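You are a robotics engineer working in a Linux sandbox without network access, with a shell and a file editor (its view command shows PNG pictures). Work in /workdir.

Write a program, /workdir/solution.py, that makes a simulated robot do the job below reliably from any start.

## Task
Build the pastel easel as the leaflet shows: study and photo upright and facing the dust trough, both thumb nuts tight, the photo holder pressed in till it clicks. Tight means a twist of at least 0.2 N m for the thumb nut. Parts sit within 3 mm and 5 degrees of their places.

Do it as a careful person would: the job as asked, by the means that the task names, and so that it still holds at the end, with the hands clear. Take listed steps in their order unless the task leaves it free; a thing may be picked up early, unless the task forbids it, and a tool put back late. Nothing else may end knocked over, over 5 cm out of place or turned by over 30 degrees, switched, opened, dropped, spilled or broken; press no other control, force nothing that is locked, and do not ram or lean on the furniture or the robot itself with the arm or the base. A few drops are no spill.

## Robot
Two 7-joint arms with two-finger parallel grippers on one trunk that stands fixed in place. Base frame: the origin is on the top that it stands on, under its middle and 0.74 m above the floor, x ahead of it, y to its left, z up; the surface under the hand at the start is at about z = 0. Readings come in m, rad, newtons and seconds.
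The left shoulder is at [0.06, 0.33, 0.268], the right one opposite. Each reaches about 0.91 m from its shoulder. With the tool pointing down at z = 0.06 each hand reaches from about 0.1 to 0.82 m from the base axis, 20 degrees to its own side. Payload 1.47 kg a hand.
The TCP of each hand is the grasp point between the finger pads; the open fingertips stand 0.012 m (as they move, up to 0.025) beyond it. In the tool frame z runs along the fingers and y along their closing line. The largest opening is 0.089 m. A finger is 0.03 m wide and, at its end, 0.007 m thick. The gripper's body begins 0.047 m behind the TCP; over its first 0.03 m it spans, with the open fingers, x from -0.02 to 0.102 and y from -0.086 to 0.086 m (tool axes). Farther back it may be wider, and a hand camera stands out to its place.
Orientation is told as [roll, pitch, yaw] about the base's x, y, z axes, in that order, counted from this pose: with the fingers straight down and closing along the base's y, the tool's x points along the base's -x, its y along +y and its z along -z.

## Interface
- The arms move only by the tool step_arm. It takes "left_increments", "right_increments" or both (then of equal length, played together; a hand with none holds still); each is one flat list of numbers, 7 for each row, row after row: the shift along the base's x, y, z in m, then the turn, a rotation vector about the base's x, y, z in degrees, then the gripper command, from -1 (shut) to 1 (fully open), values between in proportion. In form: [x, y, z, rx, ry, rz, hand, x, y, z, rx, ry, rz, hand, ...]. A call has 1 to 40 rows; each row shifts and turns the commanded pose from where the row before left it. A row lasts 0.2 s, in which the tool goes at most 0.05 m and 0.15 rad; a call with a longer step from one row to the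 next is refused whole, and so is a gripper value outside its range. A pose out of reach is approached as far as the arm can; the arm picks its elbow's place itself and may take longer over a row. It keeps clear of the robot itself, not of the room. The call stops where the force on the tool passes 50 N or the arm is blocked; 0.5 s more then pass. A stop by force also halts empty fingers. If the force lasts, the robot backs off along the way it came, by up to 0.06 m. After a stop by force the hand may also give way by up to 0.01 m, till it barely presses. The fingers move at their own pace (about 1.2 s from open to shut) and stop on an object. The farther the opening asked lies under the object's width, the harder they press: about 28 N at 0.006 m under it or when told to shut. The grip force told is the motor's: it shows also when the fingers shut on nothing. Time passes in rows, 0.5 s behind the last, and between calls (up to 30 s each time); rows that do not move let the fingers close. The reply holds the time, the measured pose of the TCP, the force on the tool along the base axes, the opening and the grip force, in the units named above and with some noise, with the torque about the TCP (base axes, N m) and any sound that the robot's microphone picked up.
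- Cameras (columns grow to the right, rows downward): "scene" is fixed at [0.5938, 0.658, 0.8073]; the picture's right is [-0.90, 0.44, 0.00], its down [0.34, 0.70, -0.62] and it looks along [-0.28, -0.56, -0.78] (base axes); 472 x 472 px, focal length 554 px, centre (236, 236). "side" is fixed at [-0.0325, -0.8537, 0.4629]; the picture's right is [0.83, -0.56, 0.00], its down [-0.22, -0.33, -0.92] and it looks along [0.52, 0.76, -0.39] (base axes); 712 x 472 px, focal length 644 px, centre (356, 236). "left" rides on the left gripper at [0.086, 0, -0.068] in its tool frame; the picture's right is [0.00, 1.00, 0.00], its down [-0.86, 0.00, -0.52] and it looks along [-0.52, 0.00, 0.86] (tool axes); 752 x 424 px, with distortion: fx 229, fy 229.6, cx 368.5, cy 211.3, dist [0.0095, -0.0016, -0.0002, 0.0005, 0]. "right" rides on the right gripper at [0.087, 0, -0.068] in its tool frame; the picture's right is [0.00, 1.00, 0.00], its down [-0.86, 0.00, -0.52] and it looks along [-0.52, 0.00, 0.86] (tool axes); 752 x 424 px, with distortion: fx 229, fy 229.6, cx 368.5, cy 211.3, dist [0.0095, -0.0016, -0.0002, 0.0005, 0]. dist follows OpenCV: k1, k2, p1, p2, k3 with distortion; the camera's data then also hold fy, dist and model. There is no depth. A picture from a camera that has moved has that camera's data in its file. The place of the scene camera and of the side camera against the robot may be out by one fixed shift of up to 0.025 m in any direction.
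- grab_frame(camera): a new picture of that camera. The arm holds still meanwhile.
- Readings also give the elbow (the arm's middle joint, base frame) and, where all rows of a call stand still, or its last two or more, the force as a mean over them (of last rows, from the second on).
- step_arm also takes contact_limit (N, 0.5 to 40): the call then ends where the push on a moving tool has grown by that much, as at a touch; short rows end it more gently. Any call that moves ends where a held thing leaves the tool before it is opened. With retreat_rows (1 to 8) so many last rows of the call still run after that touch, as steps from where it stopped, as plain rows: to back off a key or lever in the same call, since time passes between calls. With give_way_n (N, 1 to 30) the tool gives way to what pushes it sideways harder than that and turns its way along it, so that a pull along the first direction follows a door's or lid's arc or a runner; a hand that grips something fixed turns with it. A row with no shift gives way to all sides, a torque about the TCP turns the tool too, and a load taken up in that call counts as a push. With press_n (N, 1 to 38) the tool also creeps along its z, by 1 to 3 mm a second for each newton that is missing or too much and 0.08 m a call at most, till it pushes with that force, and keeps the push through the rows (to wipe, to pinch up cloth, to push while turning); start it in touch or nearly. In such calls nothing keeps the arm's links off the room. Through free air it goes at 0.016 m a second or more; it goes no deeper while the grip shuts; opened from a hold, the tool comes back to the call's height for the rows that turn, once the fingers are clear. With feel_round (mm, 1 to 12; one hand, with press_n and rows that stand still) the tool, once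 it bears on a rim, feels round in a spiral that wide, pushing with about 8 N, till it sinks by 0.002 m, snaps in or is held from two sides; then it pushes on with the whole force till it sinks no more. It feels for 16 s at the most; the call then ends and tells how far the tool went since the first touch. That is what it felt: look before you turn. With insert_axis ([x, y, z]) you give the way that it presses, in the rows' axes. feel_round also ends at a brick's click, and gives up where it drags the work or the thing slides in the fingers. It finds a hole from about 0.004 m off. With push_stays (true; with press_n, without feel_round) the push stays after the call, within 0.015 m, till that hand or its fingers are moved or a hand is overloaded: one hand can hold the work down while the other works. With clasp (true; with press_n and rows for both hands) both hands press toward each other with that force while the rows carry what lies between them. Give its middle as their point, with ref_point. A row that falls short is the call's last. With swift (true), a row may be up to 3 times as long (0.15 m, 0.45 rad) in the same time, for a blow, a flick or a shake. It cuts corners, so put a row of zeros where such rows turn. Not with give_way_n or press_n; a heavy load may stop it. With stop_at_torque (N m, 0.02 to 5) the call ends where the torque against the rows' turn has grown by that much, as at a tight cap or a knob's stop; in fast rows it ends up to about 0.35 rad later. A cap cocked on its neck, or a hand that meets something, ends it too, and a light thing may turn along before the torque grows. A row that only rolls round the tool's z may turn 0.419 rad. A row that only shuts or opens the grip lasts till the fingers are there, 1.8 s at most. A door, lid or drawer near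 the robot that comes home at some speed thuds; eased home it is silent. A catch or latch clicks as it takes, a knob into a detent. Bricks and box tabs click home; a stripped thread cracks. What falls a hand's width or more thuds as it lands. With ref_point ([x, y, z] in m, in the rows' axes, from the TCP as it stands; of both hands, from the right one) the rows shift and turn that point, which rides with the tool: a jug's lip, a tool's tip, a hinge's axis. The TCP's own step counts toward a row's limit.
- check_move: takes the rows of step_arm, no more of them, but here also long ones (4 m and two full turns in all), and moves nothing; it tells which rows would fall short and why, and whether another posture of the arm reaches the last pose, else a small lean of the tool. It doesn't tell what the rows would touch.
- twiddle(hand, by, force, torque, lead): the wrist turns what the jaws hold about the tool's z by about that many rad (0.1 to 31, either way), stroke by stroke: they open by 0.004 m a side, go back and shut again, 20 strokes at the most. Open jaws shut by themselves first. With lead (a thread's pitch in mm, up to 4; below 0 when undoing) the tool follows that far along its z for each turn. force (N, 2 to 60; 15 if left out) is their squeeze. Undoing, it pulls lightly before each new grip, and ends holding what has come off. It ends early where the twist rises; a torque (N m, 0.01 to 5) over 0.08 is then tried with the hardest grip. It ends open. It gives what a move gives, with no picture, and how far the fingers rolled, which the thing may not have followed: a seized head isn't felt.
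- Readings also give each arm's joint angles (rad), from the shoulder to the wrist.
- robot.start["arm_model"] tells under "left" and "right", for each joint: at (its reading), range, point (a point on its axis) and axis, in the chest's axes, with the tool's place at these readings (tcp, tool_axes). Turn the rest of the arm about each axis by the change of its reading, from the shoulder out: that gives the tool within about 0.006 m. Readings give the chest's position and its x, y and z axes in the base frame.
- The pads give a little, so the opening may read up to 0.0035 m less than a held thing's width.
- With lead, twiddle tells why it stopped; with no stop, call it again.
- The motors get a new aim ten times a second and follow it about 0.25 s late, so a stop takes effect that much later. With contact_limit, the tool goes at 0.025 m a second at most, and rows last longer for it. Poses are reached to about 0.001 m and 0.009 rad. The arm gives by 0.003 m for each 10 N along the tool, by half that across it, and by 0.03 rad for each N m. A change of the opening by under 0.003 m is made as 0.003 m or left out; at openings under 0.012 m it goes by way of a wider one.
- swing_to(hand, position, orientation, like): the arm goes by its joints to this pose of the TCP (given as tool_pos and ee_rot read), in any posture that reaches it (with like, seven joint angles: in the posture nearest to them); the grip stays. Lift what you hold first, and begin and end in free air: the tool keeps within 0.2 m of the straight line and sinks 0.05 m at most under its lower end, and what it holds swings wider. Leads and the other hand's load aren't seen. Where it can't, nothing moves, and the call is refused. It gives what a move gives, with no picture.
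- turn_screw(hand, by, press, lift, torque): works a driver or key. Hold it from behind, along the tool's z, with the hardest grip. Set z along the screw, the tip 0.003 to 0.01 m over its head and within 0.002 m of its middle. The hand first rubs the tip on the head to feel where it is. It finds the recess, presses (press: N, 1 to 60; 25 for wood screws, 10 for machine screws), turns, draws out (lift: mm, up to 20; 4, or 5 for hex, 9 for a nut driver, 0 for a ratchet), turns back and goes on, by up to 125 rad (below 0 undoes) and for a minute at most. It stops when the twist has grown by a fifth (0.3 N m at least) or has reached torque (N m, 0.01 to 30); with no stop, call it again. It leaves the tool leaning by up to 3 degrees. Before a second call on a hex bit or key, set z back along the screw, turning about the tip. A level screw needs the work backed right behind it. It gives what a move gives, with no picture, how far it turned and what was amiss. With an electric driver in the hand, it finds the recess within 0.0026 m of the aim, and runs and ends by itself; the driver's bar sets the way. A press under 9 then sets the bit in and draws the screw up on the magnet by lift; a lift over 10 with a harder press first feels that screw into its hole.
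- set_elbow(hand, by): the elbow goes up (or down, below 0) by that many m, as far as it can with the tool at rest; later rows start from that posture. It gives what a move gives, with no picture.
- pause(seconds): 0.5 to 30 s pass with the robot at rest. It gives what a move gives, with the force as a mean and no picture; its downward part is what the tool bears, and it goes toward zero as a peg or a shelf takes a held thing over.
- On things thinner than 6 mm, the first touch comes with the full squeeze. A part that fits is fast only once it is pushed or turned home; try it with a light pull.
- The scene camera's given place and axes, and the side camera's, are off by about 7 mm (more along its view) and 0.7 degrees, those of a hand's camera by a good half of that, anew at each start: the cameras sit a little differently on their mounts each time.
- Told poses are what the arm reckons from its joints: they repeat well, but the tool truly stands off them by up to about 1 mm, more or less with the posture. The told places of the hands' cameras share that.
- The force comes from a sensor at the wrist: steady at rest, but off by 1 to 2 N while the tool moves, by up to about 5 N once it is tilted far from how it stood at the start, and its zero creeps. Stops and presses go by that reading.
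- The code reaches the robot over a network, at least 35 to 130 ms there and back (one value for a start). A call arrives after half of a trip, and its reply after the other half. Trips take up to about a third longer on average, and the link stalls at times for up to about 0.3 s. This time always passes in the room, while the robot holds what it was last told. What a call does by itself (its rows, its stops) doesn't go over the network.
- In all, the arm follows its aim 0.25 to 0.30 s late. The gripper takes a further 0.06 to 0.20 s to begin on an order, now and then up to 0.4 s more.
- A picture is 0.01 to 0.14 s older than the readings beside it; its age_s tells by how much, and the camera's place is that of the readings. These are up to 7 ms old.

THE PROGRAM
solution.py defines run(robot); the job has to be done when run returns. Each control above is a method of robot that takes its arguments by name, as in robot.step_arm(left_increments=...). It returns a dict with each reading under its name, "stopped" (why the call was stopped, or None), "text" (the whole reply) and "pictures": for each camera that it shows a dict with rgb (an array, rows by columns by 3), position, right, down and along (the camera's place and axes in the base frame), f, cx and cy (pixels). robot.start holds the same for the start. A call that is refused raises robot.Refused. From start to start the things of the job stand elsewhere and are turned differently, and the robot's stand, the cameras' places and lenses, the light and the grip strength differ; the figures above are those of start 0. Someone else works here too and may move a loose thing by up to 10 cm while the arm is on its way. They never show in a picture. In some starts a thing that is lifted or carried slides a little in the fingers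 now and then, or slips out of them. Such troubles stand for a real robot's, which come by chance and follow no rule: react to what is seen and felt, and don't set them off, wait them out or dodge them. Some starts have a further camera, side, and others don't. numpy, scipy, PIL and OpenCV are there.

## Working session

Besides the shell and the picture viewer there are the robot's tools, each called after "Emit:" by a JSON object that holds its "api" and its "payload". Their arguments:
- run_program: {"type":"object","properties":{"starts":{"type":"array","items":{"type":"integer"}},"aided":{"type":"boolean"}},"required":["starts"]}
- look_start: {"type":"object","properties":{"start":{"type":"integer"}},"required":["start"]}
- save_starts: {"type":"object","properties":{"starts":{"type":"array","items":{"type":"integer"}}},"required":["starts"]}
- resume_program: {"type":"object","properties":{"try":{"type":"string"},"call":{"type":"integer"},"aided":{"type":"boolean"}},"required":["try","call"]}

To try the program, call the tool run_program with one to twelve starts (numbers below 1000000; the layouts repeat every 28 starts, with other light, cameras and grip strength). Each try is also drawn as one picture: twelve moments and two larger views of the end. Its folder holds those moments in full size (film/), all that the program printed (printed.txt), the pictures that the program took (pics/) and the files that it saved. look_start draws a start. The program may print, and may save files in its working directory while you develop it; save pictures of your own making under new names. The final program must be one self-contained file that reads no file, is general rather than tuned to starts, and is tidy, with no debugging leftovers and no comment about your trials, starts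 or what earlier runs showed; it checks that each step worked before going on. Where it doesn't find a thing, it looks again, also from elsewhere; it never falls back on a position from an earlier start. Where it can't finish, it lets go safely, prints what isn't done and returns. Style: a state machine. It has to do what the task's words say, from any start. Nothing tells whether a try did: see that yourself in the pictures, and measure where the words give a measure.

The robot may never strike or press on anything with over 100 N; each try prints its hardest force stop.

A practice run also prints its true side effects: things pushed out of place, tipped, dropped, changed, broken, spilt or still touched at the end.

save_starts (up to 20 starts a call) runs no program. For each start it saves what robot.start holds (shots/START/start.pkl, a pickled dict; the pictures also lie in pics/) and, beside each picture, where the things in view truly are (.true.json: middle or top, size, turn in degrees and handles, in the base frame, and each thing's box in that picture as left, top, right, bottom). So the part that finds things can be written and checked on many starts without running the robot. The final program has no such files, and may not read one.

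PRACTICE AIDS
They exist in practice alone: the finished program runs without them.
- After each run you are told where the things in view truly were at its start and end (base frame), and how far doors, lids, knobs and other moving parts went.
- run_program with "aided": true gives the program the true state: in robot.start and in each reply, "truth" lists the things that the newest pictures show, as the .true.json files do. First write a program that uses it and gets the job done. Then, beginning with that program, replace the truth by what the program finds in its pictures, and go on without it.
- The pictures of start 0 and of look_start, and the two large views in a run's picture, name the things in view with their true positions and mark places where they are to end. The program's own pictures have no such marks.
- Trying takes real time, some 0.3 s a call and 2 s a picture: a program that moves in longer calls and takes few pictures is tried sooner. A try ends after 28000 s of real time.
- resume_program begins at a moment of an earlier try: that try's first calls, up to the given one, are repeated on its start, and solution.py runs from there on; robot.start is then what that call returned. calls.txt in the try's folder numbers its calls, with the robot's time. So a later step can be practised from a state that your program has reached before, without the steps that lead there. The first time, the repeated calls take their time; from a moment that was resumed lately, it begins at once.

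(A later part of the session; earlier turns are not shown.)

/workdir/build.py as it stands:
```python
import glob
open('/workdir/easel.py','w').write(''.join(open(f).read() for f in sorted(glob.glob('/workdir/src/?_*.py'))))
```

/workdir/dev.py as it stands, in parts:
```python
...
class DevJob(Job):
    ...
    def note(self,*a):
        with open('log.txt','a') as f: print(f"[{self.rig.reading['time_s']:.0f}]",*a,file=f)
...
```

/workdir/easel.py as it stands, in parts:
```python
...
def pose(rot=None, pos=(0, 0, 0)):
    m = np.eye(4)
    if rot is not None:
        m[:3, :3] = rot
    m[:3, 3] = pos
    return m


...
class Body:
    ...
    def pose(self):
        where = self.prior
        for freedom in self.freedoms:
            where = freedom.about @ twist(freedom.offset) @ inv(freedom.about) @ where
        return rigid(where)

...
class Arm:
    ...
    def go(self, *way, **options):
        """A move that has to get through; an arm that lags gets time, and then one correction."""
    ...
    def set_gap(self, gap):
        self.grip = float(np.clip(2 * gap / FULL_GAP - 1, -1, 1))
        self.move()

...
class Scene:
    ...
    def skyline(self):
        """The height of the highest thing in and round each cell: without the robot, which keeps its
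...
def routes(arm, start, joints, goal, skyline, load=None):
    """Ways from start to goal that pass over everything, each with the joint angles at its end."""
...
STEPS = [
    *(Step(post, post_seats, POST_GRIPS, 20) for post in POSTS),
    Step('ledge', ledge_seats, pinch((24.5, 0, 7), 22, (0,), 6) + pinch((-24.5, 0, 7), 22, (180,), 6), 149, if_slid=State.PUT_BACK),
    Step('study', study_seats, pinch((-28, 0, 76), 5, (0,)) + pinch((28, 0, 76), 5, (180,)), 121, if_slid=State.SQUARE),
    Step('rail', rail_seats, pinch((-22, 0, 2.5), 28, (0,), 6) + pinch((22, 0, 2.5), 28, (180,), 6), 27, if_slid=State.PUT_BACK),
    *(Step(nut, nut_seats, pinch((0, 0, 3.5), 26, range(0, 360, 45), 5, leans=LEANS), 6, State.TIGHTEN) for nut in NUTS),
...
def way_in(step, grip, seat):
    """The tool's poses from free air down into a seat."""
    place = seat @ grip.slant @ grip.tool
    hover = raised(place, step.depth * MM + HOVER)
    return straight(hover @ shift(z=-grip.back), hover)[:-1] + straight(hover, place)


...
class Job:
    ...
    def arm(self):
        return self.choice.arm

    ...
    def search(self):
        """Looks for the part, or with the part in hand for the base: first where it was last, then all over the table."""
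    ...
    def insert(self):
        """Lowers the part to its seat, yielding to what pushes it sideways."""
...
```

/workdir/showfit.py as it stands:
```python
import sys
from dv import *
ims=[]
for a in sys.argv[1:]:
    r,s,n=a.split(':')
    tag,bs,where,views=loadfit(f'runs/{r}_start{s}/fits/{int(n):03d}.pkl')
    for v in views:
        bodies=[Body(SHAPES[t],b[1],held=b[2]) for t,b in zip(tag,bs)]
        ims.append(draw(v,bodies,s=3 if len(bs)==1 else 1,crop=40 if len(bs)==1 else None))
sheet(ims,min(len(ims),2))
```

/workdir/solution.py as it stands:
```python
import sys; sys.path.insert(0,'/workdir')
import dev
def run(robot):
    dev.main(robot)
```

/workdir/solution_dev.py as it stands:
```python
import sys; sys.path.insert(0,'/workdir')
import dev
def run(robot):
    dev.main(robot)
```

```bash
cd /workdir && cat > x_drop.py <<'E'
"""dev only: practise the recovery of fallen parts"""
import sys,os,re
sys.path.insert(0,'/workdir')
from dev import *
CASES={60:('post 1',.5),61:('post 1',.8),62:('post 1',.35),63:('post 1',1.),64:('post 1',.65),65:('fork 1',.5),66:('fork 1',.8),67:('fork 1',1.),68:('fork 1',.3),69:('trough',.6)}
class Drop(DevJob):
    dropped=False
    def aim(self):
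        if self.dropped: return DevJob.aim(self)
        self.dropped=True;arm=self.arm
        goal=way_in(self.step,self.choice.grip,self.seat)[0]
        way=next(routes(arm,arm.aim,arm.joints,goal,self.scene.skyline(),arm.load))[0]
        arm.go(*way[:max(1,int(len(way)*self.f))],still=0)
        self.note('DROP at',arm.pose[:3,3])
        arm.set_gap(arm.gap+0.004);arm.set_gap(0)
def run(robot):
    n=int(re.search(r'start(\d+)',os.getcwd()).group(1))
    job=Drop(robot);part,job.f=CASES[n];job.steps=[s for s in STEPS if s.part==part]
    try: job.run()
    except Exception:
        job.note('CRASH',traceback.format_exc());raise
E
python build.py && cp x_drop.py solution.py
```

```text
(no output)
```

Emit:
{"api": "run_program", "payload": {"starts": [60,61,62,63,64,65,66,67,68,69], "aided": true}}

```text
start 60: the program ran to its end; ended at 1177 s after 869 calls; force stops 0; side effects: none; picture: runs/028_start60/film.png
truly, at the start (base frame, m): easel base middle [0.311, 0.047, 0.015], turned -172.0 degrees; grooved post middle [0.37, 0.498, 0.104], turned -117.0 degrees; hand rest fork middle [0.313, 0.528, 0.046], turned -117.0 degrees; grooved post middle [0.343, 0.445, 0.104], turned 63.0 degrees; hand rest fork middle [0.29, 0.483, 0.046], turned -117.0 degrees; mounted sunset study middle [0.399, 0.399, 0.066], turned -117.0 degrees; ledge rail middle [0.38, -0.321, 0.014], turned -4.0 degrees; top rail middle [0.334, -0.158, 0.019], turned 4.0 degrees; small photo card middle [0.328, 0.37, 0.044], turned -117.0 degrees; dust trough middle [0.428, -0.216, 0.02], turned 9.0 degrees; red hand rest stick middle [0.341, -0.274, 0.018], turned 4.0 degrees; thumb nut middle [0.26, 0.437, 0.033], turned -117.0 degrees; thumb nut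 middle [0.237, 0.392, 0.033], turned -117.0 degrees; photo holder middle [0.455, 0.2, 0.008], turned -59.0 degrees; grey batten rest middle [0.335, -0.186, 0.009], turned -86.0 degrees; easel leaflet middle [0.606, 0.09, 0.133], turned -90.0 degrees
truly, at the end (base frame, m): easel base middle [0.311, 0.047, 0.015], turned -172.0 degrees; grooved post middle [0.469, 0.287, 0.098], turned -141.0 degrees; hand rest fork middle [0.313, 0.528, 0.046], turned -117.0 degrees; grooved post middle [0.343, 0.445, 0.104], turned 63.0 degrees; hand rest fork middle [0.29, 0.483, 0.046], turned -117.0 degrees; mounted sunset study middle [0.399, 0.399, 0.066], turned -117.0 degrees; ledge rail middle [0.38, -0.321, 0.014], turned -4.0 degrees; top rail middle [0.334, -0.158, 0.019], turned 4.0 degrees; small photo card middle [0.328, 0.37, 0.044], turned -117.0 degrees; dust trough middle [0.428, -0.216, 0.02], turned 9.0 degrees; red hand rest stick middle [0.341, -0.274, 0.018], turned 4.0 degrees; thumb nut middle [0.26, 0.437, 0.033], turned -117.0 degrees; thumb nut middle [0.237, 0.392, 0.033], turned -117.0 degrees; photo holder middle [0.455, 0.2, 0.008], turned -59.0 degrees; pump stand middle [0.38, -0.958, 0.046], turned 0.0 degrees; red spray head middle [0.3, -0.495, 0.008], turned -90.0 degrees
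Not done: post 1. Last setback: the post 1 is not to be seen

start 61: the program ran to its end; ended at 364 s after 203 calls; force stops 0; side effects: none; picture: runs/028_start61/film.png
truly, at the start (base frame, m): easel base middle [0.225, -0.102, 0.015], turned 68.0 degrees; grooved post middle [0.377, 0.311, 0.104], turned -100.0 degrees; hand rest fork middle [0.313, 0.321, 0.046], turned -100.0 degrees; grooved post middle [0.367, 0.251, 0.104], turned 80.0 degrees; hand rest fork middle [0.305, 0.272, 0.046], turned -100.0 degrees; mounted sunset study middle [0.434, 0.225, 0.066], turned -100.0 degrees; ledge rail middle [0.431, -0.356, 0.026], turned -26.0 degrees; top rail middle [0.406, -0.407, 0.019], turned -26.0 degrees; small photo card middle [0.376, 0.176, 0.044], turned -100.0 degrees; dust trough middle [0.379, -0.461, 0.023], turned -26.0 degrees; red hand rest stick middle [0.354, -0.512, 0.018], turned -26.0 degrees; thumb nut middle [0.291, 0.219, 0.033], turned -100.0 degrees; thumb nut middle [0.282, 0.169, 0.033], turned -100.0 degrees; photo holder middle [0.516, 0.106, 0.008], turned -121.0 degrees; grey batten rest middle [0.393, -0.432, 0.009], turned -116.0 degrees; easel leaflet middle [0.64, -0.186, 0.133], turned -92.0 degrees
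truly, at the end (base frame, m): easel base middle [0.225, -0.102, 0.015], turned 68.0 degrees; grooved post middle [0.154, -0.183, 0.108], turned 68.0 degrees; hand rest fork middle [0.313, 0.321, 0.046], turned -100.0 degrees; grooved post middle [0.367, 0.251, 0.104], turned 80.0 degrees; hand rest fork middle [0.305, 0.272, 0.046], turned -100.0 degrees; mounted sunset study middle [0.434, 0.225, 0.066], turned -100.0 degrees; ledge rail middle [0.431, -0.356, 0.026], turned -26.0 degrees; top rail middle [0.406, -0.407, 0.019], turned -26.0 degrees; small photo card middle [0.375, 0.176, 0.044], turned -100.0 degrees; dust trough middle [0.379, -0.461, 0.023], turned -26.0 degrees; red hand rest stick middle [0.354, -0.512, 0.018], turned -26.0 degrees; thumb nut middle [0.291, 0.219, 0.033], turned -100.0 degrees; thumb nut middle [0.282, 0.169, 0.033], turned -100.0 degrees; photo holder middle [0.516, 0.106, 0.008], turned -121.0 degrees; small yellow bottle middle [0.3, -0.62, 0.056], turned -75.0 degrees; small teal bottle middle [0.38, -0.62, 0.056], turned -105.0 degrees
The easel is built.

start 62: the program ran to its end; ended at 1166 s after 869 calls; force stops 0; side effects: none; picture: runs/028_start62/film.png
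truly, at the start (base frame, m): easel base middle [0.293, 0.033, 0.015], turned -17.0 degrees; grooved post middle [0.271, 0.374, 0.104], turned -80.0 degrees; hand rest fork middle [0.207, 0.363, 0.046], turned -80.0 degrees; grooved post middle [0.281, 0.315, 0.104], turned 93.0 degrees; hand rest fork middle [0.215, 0.314, 0.046], turned -80.0 degrees; mounted sunset study middle [0.353, 0.312, 0.066], turned -80.0 degrees; ledge rail middle [0.334, -0.161, 0.026], turned 19.0 degrees; top rail middle [0.352, -0.214, 0.019], turned 19.0 degrees; small photo card middle [0.314, 0.246, 0.044], turned -80.0 degrees; dust trough middle [0.372, -0.271, 0.023], turned 19.0 degrees; red hand rest stick middle [0.391, -0.325, 0.018], turned 19.0 degrees; thumb nut middle [0.22, 0.259, 0.033], turned -80.0 degrees; thumb nut middle [0.228, 0.209, 0.033], turned -80.0 degrees; photo holder middle [0.408, 0.493, 0.008], turned 157.0 degrees; easel leaflet middle [0.631, 0.099, 0.133], turned -93.0 degrees; small red bottle middle [0.46, -0.47, 0.056], turned -90.0 degrees
truly, at the end (base frame, m): easel base middle [0.293, 0.033, 0.015], turned -17.0 degrees; grooved post middle [0.29, 0.28, 0.124], turned -176.0 degrees; hand rest fork middle [0.207, 0.363, 0.046], turned -80.0 degrees; grooved post middle [0.281, 0.315, 0.104], turned 93.0 degrees; hand rest fork middle [0.215, 0.314, 0.046], turned -80.0 degrees; mounted sunset study middle [0.353, 0.312, 0.066], turned -80.0 degrees; ledge rail middle [0.334, -0.161, 0.026], turned 19.0 degrees; top rail middle [0.352, -0.214, 0.019], turned 19.0 degrees; small photo card middle [0.314, 0.246, 0.044], turned -80.0 degrees; dust trough middle [0.372, -0.271, 0.023], turned 19.0 degrees; red hand rest stick middle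 [0.391, -0.325, 0.018], turned 19.0 degrees; thumb nut middle [0.22, 0.259, 0.033], turned -80.0 degrees; thumb nut middle [0.228, 0.209, 0.033], turned -80.0 degrees; photo holder middle [0.408, 0.493, 0.008], turned 157.0 degrees; red spray head middle [0.3, -0.545, 0.008], turned -90.0 degrees; yellow spray head middle [0.37, -0.545, 0.008], turned -90.0 degrees
truly, parts that move: light switch rocker turns from -7 (shut) to 7 (open) degrees: 7 at the start, 7 to 7 on the way, 7 at the end
Not done: post 1. Last setback: the post 1 is not to be seen

start 63: the program ran to its end; ended at 252 s after 142 calls; force stops 0; side effects: none; picture: runs/028_start63/film.png
truly, at the start (base frame, m): easel base middle [0.354, 0.005, 0.015], turned -85.0 degrees; grooved post middle [0.397, 0.363, 0.104], turned -89.0 degrees; hand rest fork middle [0.332, 0.361, 0.046], turned -89.0 degrees; grooved post middle [0.398, 0.303, 0.104], turned 91.0 degrees; hand rest fork middle [0.333, 0.311, 0.046], turned -89.0 degrees; mounted sunset study middle [0.469, 0.289, 0.066], turned -89.0 degrees; ledge rail middle [0.364, -0.225, 0.025], turned -14.0 degrees; top rail middle [0.409, -0.307, 0.019], turned -21.0 degrees; small photo card middle [0.42, 0.23, 0.044], turned -89.0 degrees; dust trough middle [0.387, -0.363, 0.023], turned -21.0 degrees; red hand rest stick middle [0.367, -0.416, 0.018], turned -21.0 degrees; thumb nut middle [0.329, 0.256, 0.033], turned -89.0 degrees; thumb nut middle [0.33, 0.206, 0.033], turned -89.0 degrees; photo holder middle [0.489, 0.059, 0.008], turned 7.0 degrees; grey parts stand middle [0.393, 0.288, 0.017], turned -89.0 degrees; easel leaflet middle [0.639, 0.01, 0.133], turned -88.0 degrees
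truly, at the end (base frame, m): easel base middle [0.354, 0.005, 0.015], turned -85.0 degrees; grooved post middle [0.381, 0.109, 0.108], turned -85.0 degrees; hand rest fork middle [0.332, 0.361, 0.046], turned -89.0 degrees; grooved post middle [0.398, 0.303, 0.104], turned 91.0 degrees; hand rest fork middle [0.333, 0.311, 0.046], turned -89.0 degrees; mounted sunset study middle [0.469, 0.289, 0.066], turned -89.0 degrees; ledge rail middle [0.364, -0.225, 0.025], turned -14.0 degrees; top rail middle [0.409, -0.307, 0.019], turned -21.0 degrees; small photo card middle [0.42, 0.23, 0.044], turned -89.0 degrees; dust trough middle [0.387, -0.363, 0.023], turned -21.0 degrees; red hand rest stick middle [0.367, -0.416, 0.018], turned -21.0 degrees; thumb nut middle [0.329, 0.256, 0.033], turned -89.0 degrees; thumb nut middle [0.33, 0.206, 0.033], turned -89.0 degrees; photo holder middle [0.489, 0.059, 0.008], turned 7.0 degrees; red spray head middle [0.3, -0.595, 0.008], turned -90.0 degrees; small yellow bottle middle [0.299, -0.52, 0.056], turned -75.0 degrees
The easel is built.

start 64: the program ran to its end; ended at 1086 s after 799 calls; force stops 0; side effects: none; picture: runs/028_start64/film.png
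truly, at the start (base frame, m): easel base middle [0.314, 0.001, 0.015], turned -48.0 degrees; grooved post middle [0.346, 0.4, 0.104], turned -109.0 degrees; hand rest fork middle [0.284, 0.421, 0.046], turned -109.0 degrees; grooved post middle [0.327, 0.344, 0.104], turned 71.0 degrees; hand rest fork middle [0.268, 0.374, 0.046], turned -109.0 degrees; mounted sunset study middle [0.389, 0.307, 0.066], turned -109.0 degrees; ledge rail middle [0.466, -0.225, 0.026], turned -6.0 degrees; top rail middle [0.46, -0.282, 0.019], turned -6.0 degrees; small photo card middle [0.323, 0.268, 0.044], turned -109.0 degrees; dust trough middle [0.455, -0.341, 0.023], turned -6.0 degrees; red hand rest stick middle [0.449, -0.398, 0.018], turned -6.0 degrees; thumb nut middle [0.246, 0.323, 0.033], turned -109.0 degrees; thumb nut middle [0.23, 0.276, 0.033], turned -109.0 degrees; photo holder middle [0.522, 0.171, 0.008], turned -114.0 degrees; grey batten rest middle [0.458, -0.31, 0.009], turned -96.0 degrees; easel leaflet middle [0.635, 0.092, 0.133], turned -95.0 degrees
truly, at the end (base frame, m): easel base middle [0.314, 0.001, 0.015], turned -48.0 degrees; grooved post middle [0.371, 0.107, 0.034], turned -138.0 degrees; hand rest fork middle [0.284, 0.421, 0.046], turned -109.0 degrees; grooved post middle [0.327, 0.344, 0.104], turned 71.0 degrees; hand rest fork middle [0.268, 0.374, 0.046], turned -109.0 degrees; mounted sunset study middle [0.389, 0.307, 0.066], turned -109.0 degrees; ledge rail middle [0.466, -0.225, 0.026], turned -6.0 degrees; top rail middle [0.46, -0.282, 0.019], turned -6.0 degrees; small photo card middle [0.323, 0.268, 0.044], turned -109.0 degrees; dust trough middle [0.455, -0.341, 0.023], turned -6.0 degrees; red hand rest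 stick middle [0.449, -0.398, 0.018], turned -6.0 degrees; thumb nut middle [0.246, 0.323, 0.033], turned -109.0 degrees; thumb nut middle [0.23, 0.276, 0.033], turned -109.0 degrees; photo holder middle [0.522, 0.171, 0.008], turned -114.0 degrees; red spray head middle [0.3, -0.595, 0.008], turned -90.0 degrees; small yellow bottle middle [0.3, -0.52, 0.056], turned -75.0 degrees
truly, parts that move: light switch rocker turns from -7 (shut) to 7 (open) degrees: 7 at the start, 7 to 7 on the way, 7 at the end
Not done: post 1. Last setback: the post 1 is not to be seen

start 65: the program ran to its end; ended at 382 s after 207 calls; force stops 0; side effects: none; picture: runs/028_start65/film.png
truly, at the start (base frame, m): easel base middle [0.323, -0.074, 0.015], turned 150.0 degrees; grooved post middle [0.375, 0.302, 0.104], turned -94.0 degrees; hand rest fork middle [0.31, 0.307, 0.046], turned -94.0 degrees; grooved post middle [0.37, 0.243, 0.104], turned 86.0 degrees; hand rest fork middle [0.306, 0.258, 0.046], turned -94.0 degrees; mounted sunset study middle [0.439, 0.222, 0.066], turned -94.0 degrees; ledge rail middle [0.349, -0.308, 0.026], turned 21.0 degrees; top rail middle [0.37, -0.361, 0.019], turned 21.0 degrees; small photo card middle [0.385, 0.168, 0.044], turned -94.0 degrees; dust trough middle [0.391, -0.417, 0.023], turned 21.0 degrees; red hand rest stick middle [0.412, -0.47, 0.018], turned 21.0 degrees; thumb nut middle [0.297, 0.203, 0.033], turned -94.0 degrees; thumb nut middle [0.293, 0.153, 0.033], turned -94.0 degrees; photo holder middle [0.228, 0.125, 0.008], turned -143.0 degrees; grey batten rest middle [0.38, -0.387, 0.009], turned -69.0 degrees; small red bottle middle [0.46, -0.57, 0.056], turned -90.0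 degrees
truly, at the end (base frame, m): easel base middle [0.323, -0.074, 0.015], turned 150.0 degrees; grooved post middle [0.375, 0.302, 0.104], turned -94.0 degrees; hand rest fork middle [0.406, 0.177, 0.039], turned -4.0 degrees; grooved post middle [0.37, 0.243, 0.104], turned 86.0 degrees; hand rest fork middle [0.306, 0.258, 0.046], turned -94.0 degrees; mounted sunset study middle [0.44, 0.222, 0.066], turned -94.0 degrees; ledge rail middle [0.349, -0.308, 0.026], turned 21.0 degrees; top rail middle [0.37, -0.361, 0.019], turned 21.0 degrees; small photo card middle [0.385, 0.168, 0.044], turned -94.0 degrees; dust trough middle [0.391, -0.417, 0.023], turned 21.0 degrees; red hand rest stick middle [0.412, -0.47, 0.018], turned 21.0 degrees; thumb nut middle [0.297, 0.203, 0.033], turned -94.0 degrees; thumb nut middle [0.293, 0.153, 0.033], turned -94.0 degrees; photo holder middle [0.228, 0.125, 0.008], turned -143.0 degrees; small yellow bottle middle [0.3, -0.57, 0.056], turned -75.0 degrees; red spray head middle [0.3, -0.645, 0.008], turned -90.0 degrees
Not done: fork 1. Last setback: there is no way to hold the fork 1

start 66: the program ran to its end; ended at 457 s after 282 calls; force stops 0; side effects: none; picture: runs/028_start66/film.png
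truly, at the start (base frame, m): easel base middle [0.244, 0.012, 0.015], turned -38.0 degrees; grooved post middle [0.348, 0.393, 0.104], turned -103.0 degrees; hand rest fork middle [0.285, 0.408, 0.046], turned -103.0 degrees; grooved post middle [0.335, 0.335, 0.104], turned 77.0 degrees; hand rest fork middle [0.274, 0.359, 0.046], turned -103.0 degrees; mounted sunset study middle [0.401, 0.305, 0.066], turned -103.0 degrees; ledge rail middle [0.387, -0.217, 0.026], turned -3.0 degrees; top rail middle [0.356, -0.293, 0.019], turned 9.0 degrees; small photo card middle [0.339, 0.259, 0.044], turned -103.0 degrees; dust trough middle [0.365, -0.352, 0.023], turned 9.0 degrees; red hand rest stick middle [0.373, -0.408, 0.018], turned 9.0 degrees; thumb nut middle [0.257, 0.306, 0.033], turned -103.0 degrees; thumb nut middle [0.246, 0.257, 0.033], turned -103.0 degrees; photo holder middle [0.515, 0.308, 0.008], turned 2.0 degrees; easel leaflet middle [0.641, 0.004, 0.133], turned -87.0 degrees; grey parts stand middle [0.327, 0.321, 0.017], turned -103.0 degrees
truly, at the end (base frame, m): easel base middle [0.244, 0.012, 0.015], turned -38.0 degrees; grooved post middle [0.348, 0.393, 0.104], turned -103.0 degrees; hand rest fork middle [0.111, 0.045, 0.05], turned -38.0 degrees; grooved post middle [0.335, 0.335, 0.104], turned 77.0 degrees; hand rest fork middle [0.274, 0.359, 0.046], turned -103.0 degrees; mounted sunset study middle [0.401, 0.305, 0.066], turned -103.0 degrees; ledge rail middle [0.387, -0.217, 0.026], turned -3.0 degrees; top rail middle [0.356, -0.293, 0.019], turned 9.0 degrees; small photo card middle [0.339, 0.259, 0.044], turned -103.0 degrees; dust trough middle [0.365, -0.352, 0.023], turned 9.0 degrees; red hand rest stick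 middle [0.373, -0.408, 0.018], turned 9.0 degrees; thumb nut middle [0.257, 0.306, 0.033], turned -103.0 degrees; thumb nut middle [0.246, 0.257, 0.033], turned -103.0 degrees; photo holder middle [0.515, 0.308, 0.008], turned 2.0 degrees; red spray head middle [0.3, -0.595, 0.008], turned -90.0 degrees; small yellow bottle middle [0.3, -0.52, 0.056], turned -75.0 degrees
truly, parts that move: light switch rocker turns from -7 (shut) to 7 (open) degrees: 7 at the start, 7 to 7 on the way, 7 at the end
The easel is built.

start 67: the program ran to its end; ended at 280 s after 153 calls; force stops 0; side effects: none; picture: runs/028_start67/film.png
truly, at the start (base frame, m): easel base middle [0.232, -0.045, 0.015], turned -3.0 degrees; grooved post middle [0.392, 0.293, 0.104], turned -72.0 degrees; hand rest fork middle [0.33, 0.273, 0.046], turned -72.0 degrees; grooved post middle [0.41, 0.235, 0.104], turned 108.0 degrees; hand rest fork middle [0.345, 0.225, 0.046], turned -72.0 degrees; mounted sunset study middle [0.482, 0.243, 0.066], turned -72.0 degrees; ledge rail middle [0.412, -0.233, 0.026], turned -28.0 degrees; top rail middle [0.385, -0.283, 0.019], turned -28.0 degrees; small photo card middle [0.452, 0.172, 0.044], turned -72.0 degrees; dust trough middle [0.357, -0.336, 0.023], turned -28.0 degrees; red hand rest stick middle [0.33, -0.386, 0.018], turned -28.0 degrees; thumb nut middle [0.357, 0.171, 0.033], turned -72.0 degrees; thumb nut middle [0.373, 0.124, 0.033], turned -72.0 degrees; photo holder middle [0.234, 0.219, 0.008], turned -27.0 degrees; grey parts stand middle [0.41, 0.22, 0.017], turned -72.0 degrees; grey batten rest middle [0.372, -0.308, 0.009], turned -118.0 degrees
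truly, at the end (base frame, m): easel base middle [0.232, -0.045, 0.015], turned -3.0 degrees; grooved post middle [0.392, 0.293, 0.104], turned -72.0 degrees; hand rest fork middle [0.104, -0.094, 0.05], turned -3.0 degrees; grooved post middle [0.41, 0.235, 0.104], turned 108.0 degrees; hand rest fork middle [0.345, 0.225, 0.046], turned -72.0 degrees; mounted sunset study middle [0.482, 0.243, 0.066], turned -72.0 degrees; ledge rail middle [0.412, -0.233, 0.026], turned -28.0 degrees; top rail middle [0.385, -0.283, 0.019], turned -28.0 degrees; small photo card middle [0.452, 0.172, 0.044], turned -72.0 degrees; dust trough middle [0.357, -0.336, 0.023], turned -28.0 degrees; red hand rest stick middle [0.33, -0.386, 0.018], turned -28.0 degrees; thumb nut middle [0.357, 0.171, 0.033], turned -72.0 degrees; thumb nut middle [0.373, 0.124, 0.033], turned -72.0 degrees; photo holder middle [0.234, 0.219, 0.008], turned -27.0 degrees; small yellow bottle middle [0.3, -0.62, 0.056], turned -75.0 degrees; small teal bottle middle [0.38, -0.62, 0.056], turned -105.0 degrees
The easel is built.

start 68: the program ran to its end; ended at 359 s after 224 calls; force stops 0; side effects: none; picture: runs/028_start68/film.png
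truly, at the start (base frame, m): easel base middle [0.352, -0.02, 0.015], turned -177.0 degrees; grooved post middle [0.402, 0.329, 0.104], turned -89.0 degrees; hand rest fork middle [0.337, 0.328, 0.046], turned -89.0 degrees; grooved post middle [0.404, 0.269, 0.104], turned 91.0 degrees; hand rest fork middle [0.338, 0.278, 0.046], turned -89.0 degrees; mounted sunset study middle [0.474, 0.256, 0.066], turned -89.0 degrees; ledge rail middle [0.278, -0.2, 0.026], turned 172.0 degrees; top rail middle [0.282, -0.274, 0.019], turned -13.0 degrees; small photo card middle [0.426, 0.197, 0.044], turned -89.0 degrees; dust trough middle [0.269, -0.332, 0.023], turned -13.0 degrees; red hand rest stick middle [0.256, -0.388, 0.018], turned -13.0 degrees; thumb nut middle [0.335, 0.223, 0.033], turned -89.0 degrees; thumb nut middle [0.336, 0.173, 0.033], turned -89.0 degrees; photo holder middle [0.258, 0.172, 0.008], turned -97.0 degrees; easel leaflet middle [0.635, 0.015, 0.133], turned -90.0 degrees; grey parts stand middle [0.399, 0.254, 0.017], turned -89.0 degrees
truly, at the end (base frame, m): easel base middle [0.352, -0.02, 0.015], turned -177.0 degrees; grooved post middle [0.402, 0.329, 0.104], turned -89.0 degrees; hand rest fork middle [0.224, 0.029, 0.05], turned 3.0 degrees; grooved post middle [0.404, 0.269, 0.104], turned 91.0 degrees; hand rest fork middle [0.338, 0.278, 0.046], turned -89.0 degrees; mounted sunset study middle [0.474, 0.256, 0.066], turned -89.0 degrees; ledge rail middle [0.278, -0.2, 0.026], turned 172.0 degrees; top rail middle [0.282, -0.274, 0.019], turned -13.0 degrees; small photo card middle [0.426, 0.197, 0.044], turned -89.0 degrees; dust trough middle [0.269, -0.332, 0.023], turned -13.0 degrees; red hand rest stick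 middle [0.256, -0.388, 0.018], turned -13.0 degrees; thumb nut middle [0.335, 0.223, 0.033], turned -89.0 degrees; thumb nut middle [0.336, 0.173, 0.033], turned -89.0 degrees; photo holder middle [0.258, 0.172, 0.008], turned -97.0 degrees; red spray head middle [0.3, -0.595, 0.008], turned -90.0 degrees; small yellow bottle middle [0.3, -0.52, 0.056], turned -75.0 degrees
truly, parts that move: light switch rocker turns from -7 (shut) to 7 (open) degrees: 7 at the start, 7 to 7 on the way, 7 at the end
The easel is built.

start 69: the program ran to its end; ended at 480 s after 270 calls; force stops 0; side effects: none; picture: runs/028_start69/film.png
truly, at the start (base frame, m): easel base middle [0.27, 0.088, 0.015], turned -142.0 degrees; grooved post middle [0.329, 0.493, 0.104], turned -97.0 degrees; hand rest fork middle [0.264, 0.501, 0.046], turned -97.0 degrees; grooved post middle [0.322, 0.434, 0.104], turned 83.0 degrees; hand rest fork middle [0.258, 0.451, 0.046], turned -97.0 degrees; mounted sunset study middle [0.39, 0.411, 0.066], turned -97.0 degrees; ledge rail middle [0.395, -0.105, 0.026], turned 0.0 degrees; top rail middle [0.395, -0.162, 0.019], turned 0.0 degrees; small photo card middle [0.334, 0.359, 0.044], turned -97.0 degrees; dust trough middle [0.394, -0.343, 0.011], turned -6.0 degrees; red hand rest stick middle [0.394, -0.279, 0.018], turned 0.0 degrees; thumb nut middle [0.247, 0.397, 0.033], turned -97.0 degrees; thumb nut middle [0.241, 0.348, 0.033], turned -97.0 degrees; photo holder middle [0.515, 0.289, 0.008], turned 177.0 degrees; grey batten rest middle [0.394, -0.19, 0.009], turned -90.0 degrees; grey parts stand middle [0.315, 0.42, 0.017], turned -97.0 degrees
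truly, at the end (base frame, m): 
truly, parts that move: light switch rocker turns from -7 (shut) to 7 (open) degrees: 7 at the start, 7 to 7 on the way, 7 at the end
Not done: trough. Last setback: stopped in row 11 (right hand): the force on the tool changed by as much as was asked; the commanded pose now lies on the row's line, as far along as the tool got
```

```bash
cd /workdir; cp solution_dev.py solution.py; for s in 60 62 64 65 69; do echo "== $s"; grep -E "DROP|SETBACK|found|plan |REPORT" runs/028_start$s/log.txt | sed -n '8,22p' | cut -c1-190; done
```

```text
== 60
[126]   found holder fit 11 sup 0.76 seen True [469.4 208.4   8. ] [ 90.     0.   -59.44] err [ 0.1  0.2 -0. ] yaw -0.4 tilt 90.0/90
[126] plan post 1 0.2 left 0 0
[166] DROP at [0.469 0.286 0.252]
[169] SETBACK AIM the post 1 has left the fingers
[188]   found post 1 fit 13 sup 0.34 seen False [380.6 293.2  32.9] [ 167.23   84.83 -128.46] err [104.8   4.2 -73.7] yaw 12.5 tilt 95.0/0
[265]   found post 1 fit 15 sup 0.39 seen False [ 220.3 -161.9   44.6] [-84.92  81.12 -81.3 ] err [ 442.6 -151.   -52.1] yaw 59.7 tilt 89.2/0
[265] SETBACK SEARCH the post 1 is not to be seen
[394]   found post 1 fit 17 sup 0.40 seen False [ 443.9 -143.7   46.1] [ 78.47  88.52 -97.08] err [ 256.  -376.3  -51.4] yaw 43.9 tilt 89.7/0
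[394] SETBACK SEARCH the post 1 is not to be seen
[521]   found post 1 fit 19 sup 0.39 seen False [ 447.1 -143.7   47.3] [111.9   89.45 -64.02] err [ 371.3 -260.7  -51.1] yaw 77.0 tilt 90.2/0
[521] SETBACK SEARCH the post 1 is not to be seen
[650]   found post 1 fit 21 sup 0.41 seen False [ 418.7 -148.9    1.4] [  -1.19   77.92 -177.21] err [ 442.6 -146.   -76.1] yaw -36.2 tilt 77.9/0
[650] SETBACK SEARCH the post 1 is not to be seen
[778]   found post 1 fit 23 sup 0.38 seen False [ 220.7 -160.2   39.5] [-78.02  77.74 -74.8 ] err [ 240.4 -399.5  -54.2] yaw 66.2 tilt 87.5/0
[778] SETBACK SEARCH the post 1 is not to be seen
== 62
[125]   found holder fit 11 sup 0.83 seen True [403.  478.1   8. ] [ 90.     0.   156.41] err [ 0.4  1.6 -0. ] yaw -0.6 tilt 90.0/90
[125] plan post 1 0.28 left 0 0
[164] DROP at [0.29  0.281 0.403]
[167] SETBACK AIM the post 1 has left the fingers
[186]   found post 1 fit 13 sup 0.35 seen False [372.2 419.5   9. ] [ 44.5   88.94 -39.32] err [-24.9 -98.9 -93.7] yaw 47.7 tilt 89.2/0
[262]   found post 1 fit 15 sup 0.41 seen False [ 445.5 -177.4   39.5] [-166.78   78.76   34.25] err [ 491.4   66.4 -103.1] yaw 30.2 tilt 100.9/0
[262] SETBACK SEARCH the post 1 is not to be seen
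[390]   found post 1 fit 17 sup 0.35 seen False [ 459.  -189.2   46.7] [-125.31   77.51   71.17] err [ 429.3 -259.2  -89.6] yaw 67.2 tilt 97.2/0
[390] SETBACK SEARCH the post 1 is not to be seen
[516]   found post 1 fit 19 sup 0.37 seen False [ 449.1 -173.6    8. ] [  17.72   79.06 -141.92] err [ 480.7 -102.1  -98.2] yaw 34.1 tilt 79.6/0
[516] SETBACK SEARCH the post 1 is not to be seen
[643]   found post 1 fit 21 sup 0.38 seen False [ 445.4 -177.2   40.8] [-170.96   78.83   30.14] err [ 491.6   65.5 -101.9] yaw 26.1 tilt 101.0/0
[643] SETBACK SEARCH the post 1 is not to be seen
[771]   found post 1 fit 23 sup 0.35 seen False [ 460.7 -188.7   49.5] [-145.9    72.86   49.37] err [ 426.6 -256.9  -98.4] yaw 45.4 tilt 104.1/0
[771] SETBACK SEARCH the post 1 is not to be seen
== 64
[122]   found holder fit 11 sup 0.79 seen True [536.5 164.8   8. ] [  90.      0.   -114.44] err [-0.8 -0.2  0. ] yaw -0.4 tilt 90.0/90
[122] plan post 1 0.2 left 0 1
[162] DROP at [0.453 0.137 0.252]
[165] SETBACK AIM the post 1 has left the fingers
[182]   found post 1 fit 13 sup 0.51 seen True [467.4 123.   44.7] [ 89.81  87.13 -80.06] err [-1.2  0.2 10.7] yaw 57.9 tilt 90.0/76
[192] plan post 1 6.22 right 16 1
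[219]   found post 1 fit 14 sup 0.33 seen False [279.9  98.9  42.2] [116.5   88.16 120.01] err [ 6.  -3.6  6.8] yaw 78.0 tilt 90.8/76
[219] SETBACK APPROACH the post 1 is not where it was
[241]   found post 1 fit 16 sup 0.47 seen False [466.2 126.4  27.4] [  47.48   77.98 -120.63] err [-0.4  0.2  7.2] yaw 17.4 tilt 81.9/76
[324]   found post 1 fit 18 sup 0.47 seen False [466.7 126.   31.1] [  47.73   80.95 -120.4 ] err [ 0.5 -0.2  7.5] yaw 17.6 tilt 83.9/76
[324] SETBACK SEARCH the post 1 is not to be seen
[450]   found post 1 fit 20 sup 0.43 seen False [ 341.8 -268.3    2.4] [ 2.2  77.06 -3.72] err [384.1 -71.9  -9.7] yaw -45.7 tilt 77.1/76
[450] SETBACK SEARCH the post 1 is not to be seen
[575]   found post 1 fit 22 sup 0.43 seen False [ 344.8 -268.     3.4] [14.07 77.72  7.89] err [385.8  69.7 -10.4] yaw -34.1 tilt 78.1/76
[575] SETBACK SEARCH the post 1 is not to be seen
== 65
[119]   found holder fit 11 sup 0.83 seen True [237.  112.2   8. ] [  90.      0.   -142.54] err [-0.6 -0.8  0. ] yaw 0.5 tilt 90.0/90
[119] plan fork 1 3.68 left 16 3
[167] DROP at [0.424 0.189 0.217]
[170] SETBACK AIM the fork 1 has left the fingers
[190]   found fork 1 fit 13 sup 0.86 seen True [408.8 213.2  38.8] [91.12 -3.51 -4.69] err [ 0.4  0.  -0.9] yaw -0.7 tilt 91.1/90
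[198] SETBACK PLAN there is no way to hold the fork 1
[217]   found fork 1 fit 14 sup 0.84 seen True [409.3 212.9  39.1] [91.12 -5.66 -4.53] err [-0.1 -0.6 -0.6] yaw -0.5 tilt 91.1/90
[223] SETBACK PLAN there is no way to hold the fork 1
[242]   found fork 1 fit 15 sup 0.85 seen True [408.9 213.2  38. ] [90.89 -5.42 -4.26] err [ 0.3 -0.3 -1.6] yaw -0.3 tilt 90.9/90
[248] SETBACK PLAN there is no way to hold the fork 1
[267]   found fork 1 fit 16 sup 0.86 seen True [409.3 213.2  38.6] [91.08 -6.8  -4.36] err [ 0.2 -0.7 -1.1] yaw -0.4 tilt 91.1/90
[274] SETBACK PLAN there is no way to hold the fork 1
[293]   found fork 1 fit 17 sup 0.84 seen True [409.3 212.9  38.7] [91.57 -7.56 -4.54] err [-0.  -0.6 -1.3] yaw -0.5 tilt 91.6/90
[298] SETBACK PLAN there is no way to hold the fork 1
[318]   found fork 1 fit 18 sup 0.82 seen True [409.3 213.2  38.9] [90.78 -7.69 -4.16] err [ 0.2 -0.8 -0.6] yaw -0.2 tilt 90.8/90
== 69
[125]   found holder fit 11 sup 0.78 seen True [513.3 272.6   8. ] [ 90.     0.   176.93] err [-0.3 -0.7  0. ] yaw -0.1 tilt 90.0/90
[125] plan trough 3.13 right 1 1
[175] DROP at [ 0.395 -0.107  0.198]
[177] SETBACK AIM the trough has left the fingers
[194]   found trough fit 13 sup 0.73 seen True [478.1 -55.   -0. ] [ -0.    -0.   133.12] err [ 0.1  0.1 -0. ] yaw 0.1 tilt 0.0/180
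[194] plan trough 3.18 right 1 1
[218] SETBACK GRASP stopped in row 5 (right hand): the force on the tool changed by as much as was asked; the commanded pose now lies on the row's line, as far along as the tool got
[234]   found trough fit 15 sup 0.76 seen True [479.5 -53.7  -0. ] [ -0.    -0.   132.14] err [-0.3  0.5 -0. ] yaw 0.1 tilt 0.0/180
[234] plan trough 3.03 right 0 0
[257] SETBACK GRASP stopped in row 5 (right hand): the force on the tool changed by as much as was asked; the commanded pose now lies on the row's line, as far along as the tool got
[277]   found trough fit 17 sup 0.76 seen True [479.5 -53.5  -0. ] [ -0.    -0.   132.07] err [-0.5 -0.5 -0. ] yaw 0.1 tilt 0.0/180
[277] plan trough 3.62 right 9 1
[296] SETBACK GRASP stopped in row 20 (right hand): the force on the tool changed by as much as was asked; the commanded pose now lies on the row's line, as far along as the tool got
[311]   found trough fit 19 sup 0.77 seen True [479.8 -53.5  -0. ] [ -0.    -0.   132.21] 
[311] plan trough 3.5 right 8 0
```

```bash
cd /workdir && cat t_post.py; cat src/c_fit.py | sed -n 95,243p; python showfit.py 028:64:16
```

```text
from dv import *
import sys,time,pickle
from dev import *
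from st import Fake
for a in sys.argv[1:]:
    r,s,n=a.split(':');d=f'runs/{r}_start{s}'
    tag,bs,where,views=loadfit(f'{d}/fits/{int(n):03d}.pkl');name=tag[0]
    class R: arms=[]
    sc=Scene(R);sc.where.update(where);sc.take(name);sc.tables={v.mount:table_tones(views)[v.mount] for v in views}
    p=apply(bs[0][1],SHAPES[name].middle);t=time.time()
    b=sc.find(name,views,[raised(bs[0][1],0.1)],corners=p[:2]+[[-0.2],[0.2]],pitch=2*MM)[name]
    print(a,name,round(b.support,2),b.tally.sum(0),np.round(apply(b.pose,b.shape.middle)/MM),'x',b.pose[:3,0],'z',b.pose[:3,2],f'{time.time()-t:.0f}s')
        return self.support > CLEAR_SUPPORT.get(self.shape, 0.5) and self.tally[:, 1].sum() > 8

    @property
    def gone(self):
        """Whether the last view of the last fit shows that it is not there."""
        found, visible = self.tally[-1]
        return found < 0.7 * CLEAR_SUPPORT.get(self.shape, 0.5) * (visible - 8)

    @property
    def evidence(self):
        """For each view of the last fit: how much speaks for the body or, below zero, against it."""
        return self.tally[:, 0] - LEAST_SUPPORT * self.tally[:, 1]

    @property
    def pose(self):
        where = self.prior
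        for freedom in self.freedoms:
            where = freedom.about @ twist(freedom.offset) @ inv(freedom.about) @ where
        return rigid(where)

    def world(self, view):
        return view.tool @ self.pose if self.held else self.pose


def loose(shape, where, spread, *shared):
    """A body that may shift and turn about its middle, on axes that are set upright."""
    return Body(shape, where, Freedom(spread, level(where @ shift(*shape.middle))), *shared)


def visible_edges(body, view, others):
    """The body's edge samples that the view shows well: points (own frame), normals in the picture,
    and which way the picture must darken along the normal (0 where it may go either way)."""
    where, camera = body.world(view), view.camera
    eye = apply(inv(where), camera[:3, 3])
    rows = body.shape.outline(eye)
    rows = rows[~body.shape.hides(rows[:, 0], eye, -0.02 * MM)]
    rows = rows[view.shows(apply(where, rows[:, 0]), [o for o in others if o is not body])]
    to_camera = inv(camera) @ where
    points = rows[:, 0]
    uv = view.pixels(apply(to_camera, points))
    ways = view.pixels(apply(to_camera, points[:, None] + rows[:, 1:] * [[MM], [1], [1], [MM]])) - uv[:, None]
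    normal = unit(ways[:, 0, ::-1] * [1, -1])
    across = (ways[:, 1:] * normal[:, None]).sum(-1)
    keep = np.linalg.norm(ways[:, 0], axis=1) > 0.12
    for face, other in ((2, 3), (3, 2)):
        seen = ((eye - points) * rows[:, other]).sum(1) < 0
        keep &= ~(seen & (np.abs(across[:, face - 2]) < 1.6) & (np.abs(across[:, face - 2]) > 0.4))
    return points[keep], normal[keep], np.sign(across[keep, 2])


def edge_profiles(view, uv, normal, dark, reach):
    """How strongly the colour changes across each sample, in half pixels along its normal: as it is, and
    against the brightness there."""
    steps = np.arange(-2 * reach - 2, 2 * reach + 3) * 0.5
    tangent = normal[:, ::-1] * [1, -1]
    colours = sum(view.sample(uv[:, None] + side * tangent[:, None] + steps[:, None] * normal[:, None])
                  for side in (-0.8, 0, 0.8)) / 3
    change = colours[:, 2:] - colours[:, :-2]
    light = change.mean(-1)
    strength = np.sqrt(light ** 2 + 3 * change.var(-1))
    strength = np.where(light * dark[:, None] > 0, 0.3 * strength, strength)
    return strength, strength / (colours[:, 1:-1].mean(-1) + 15)


def find_edges(view, uv, normal, dark, reach):
    """For each sample: how far along its normal the picture's edge lies (pixels), and how clear it is."""
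    strength, contrast = edge_profiles(view, uv, normal, dark, reach)
    left, mid, right = strength[:, :-2], strength[:, 1:-1], strength[:, 2:]
    steps = np.arange(-2 * reach, 2 * reach + 1) * 0.5
    clear = contrast[:, 1:-1] ** 2 / (contrast[:, 1:-1] ** 2 + 0.035 ** 2) * ((mid >= left) & (mid > right))
    best = (clear * contrast[:, 1:-1] ** 0.25 * np.exp(-0.5 * (steps / (0.7 * reach)) ** 2)).argmax(1)
    at = np.arange(len(uv)), best
    fine = 0.5 * (left[at] - right[at]) / np.minimum(left[at] - 2 * mid[at] + right[at], -1e-6)
    return steps[best] + 0.5 * np.clip(fine, -0.5, 0.5), clear[at]


def fit(bodies, views, others=(), reaches=(5, 4, 3, 2, 2, 2), calibrate=False):
    """Moves the bodies (and, to calibrate, the cameras' mounts) till their edges lie on those of the
    pictures. Each body is left with a tally, view by view, of its edges that were found and that were visible."""
    free = list({id(f): f for b in bodies for f in b.freedoms}.values())
    if calibrate:
        free += list({id(v.mount): v.mount for v in views}.values())
    column = {id(f): 6 * i for i, f in enumerate(free)}
    slack = np.zeros((len(views), 3))
    spread = np.concatenate([f.spread for f in free] + [np.full(slack.size, ARM_ERROR if len(views) > 1 else 1e-6)])
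    scene = list(bodies) + list(others)
    for step, reach in enumerate(reaches):
        if step % 3 == 0:
            samples = [(b, k, visible_edges(b, v, scene)) for b in bodies for k, v in enumerate(views)]
        normal_matrix = np.diag(spread ** -2.0)
        gradient = -np.concatenate([f.offset for f in free] + [slack.ravel()]) / spread ** 2
        for body in bodies:
            body.tally = np.zeros((len(views), 2))
        for body, k, (points, normal, dark) in samples:
            view = views[k]
            if len(points) < 3:
                continue
            camera = view.camera
            world = apply(body.world(view), points)
            q = apply(inv(camera), world + (0 if body.held else slack[k]))
            miss, clear = find_edges(view, view.pixels(q), normal, dark, reach)
            body.tally[k] = (clear * np.exp(-0.5 * (miss / 0.9) ** 2)).sum(), len(points)
            n = normal * view.focal
            by_camera = np.column_stack([n, -(n * q[:, :2]).sum(1) / q[:, 2]]) / q[:, 2:]
            by_world = by_camera @ camera[:3, :3].T
            rows = np.zeros((len(points), len(spread)))
            for freedom in body.freedoms:
                about = view.tool @ freedom.about if body.held else freedom.about
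                by_own = by_world @ about[:3, :3]
                arm = apply(inv(about), world) - freedom.offset[:3]
                rows[:, column[id(freedom)]:][:, :6] = np.hstack([by_own, np.cross(arm, by_own)])
            if calibrate:
                rows[:, column[id(view.mount)]:][:, :6] = -np.hstack([by_camera, np.cross(q, by_camera)])
            if not body.held:
                rows[:, 6 * len(free) + 3 * k:][:, :3] = by_world
            weight = clear / (1 + (miss / (0.25 * reach)) ** 2) / EDGE_ERROR ** 2
            normal_matrix += rows.T @ (rows * weight[:, None])
            gradient += rows.T @ (weight * miss)
        change = np.linalg.solve(normal_matrix, gradient)
        for f in free:
            f.offset = f.offset + change[column[id(f)]:][:6]
        slack += change[6 * len(free):].reshape(-1, 3)


def doubled(normal):
    return np.stack([normal[..., 0] ** 2 - normal[..., 1] ** 2, 2 * normal[..., 0] * normal[..., 1]], -1)


def scan(body, view, poses, others=()):
    """How well the picture's edges suit a body at each of many poses near its own; the edges that run
    along the picture's rows count as much as those along its columns."""
    points, normal, _ = visible_edges(body, view, others)
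    if len(points) < 3:
        return np.zeros(len(poses))
    across = np.abs(normal[:, 1]) > 0.7
    weight = 0.5 / np.maximum(np.where(across, across.sum(), (~across).sum()), 4)
    to_camera = inv(view.camera) @ (view.tool @ poses if body.held else poses)
    uv = view.pixels(points @ to_camera[:, :3, :3].transpose(0, 2, 1) + to_camera[:, None, :3, 3])
    grain = np.concatenate([view.sample(part, view.grain) for part in np.array_split(uv, 1 + len(uv) // 20000)])
    return (grain * doubled(normal)).sum(-1) @ weight


def slides(about, across, down, turns):
    """All the ways to shift (mm) and turn (degrees) in the x-z plane of a frame: as numbers and as poses."""
    amounts = np.stack(np.meshgrid(across, down, turns), -1).reshape(-1, 3)
    moves = np.tile(np.eye(4), (len(amounts), 1, 1))
    moves[:, :3, :3] = Rotation.from_rotvec(amounts[:, 2:] * Y * DEG).as_matrix()
    moves[:, (0, 2), 3] = amounts[:, :2] * MM
    return amounts, about @ moves @ inv(about)
```

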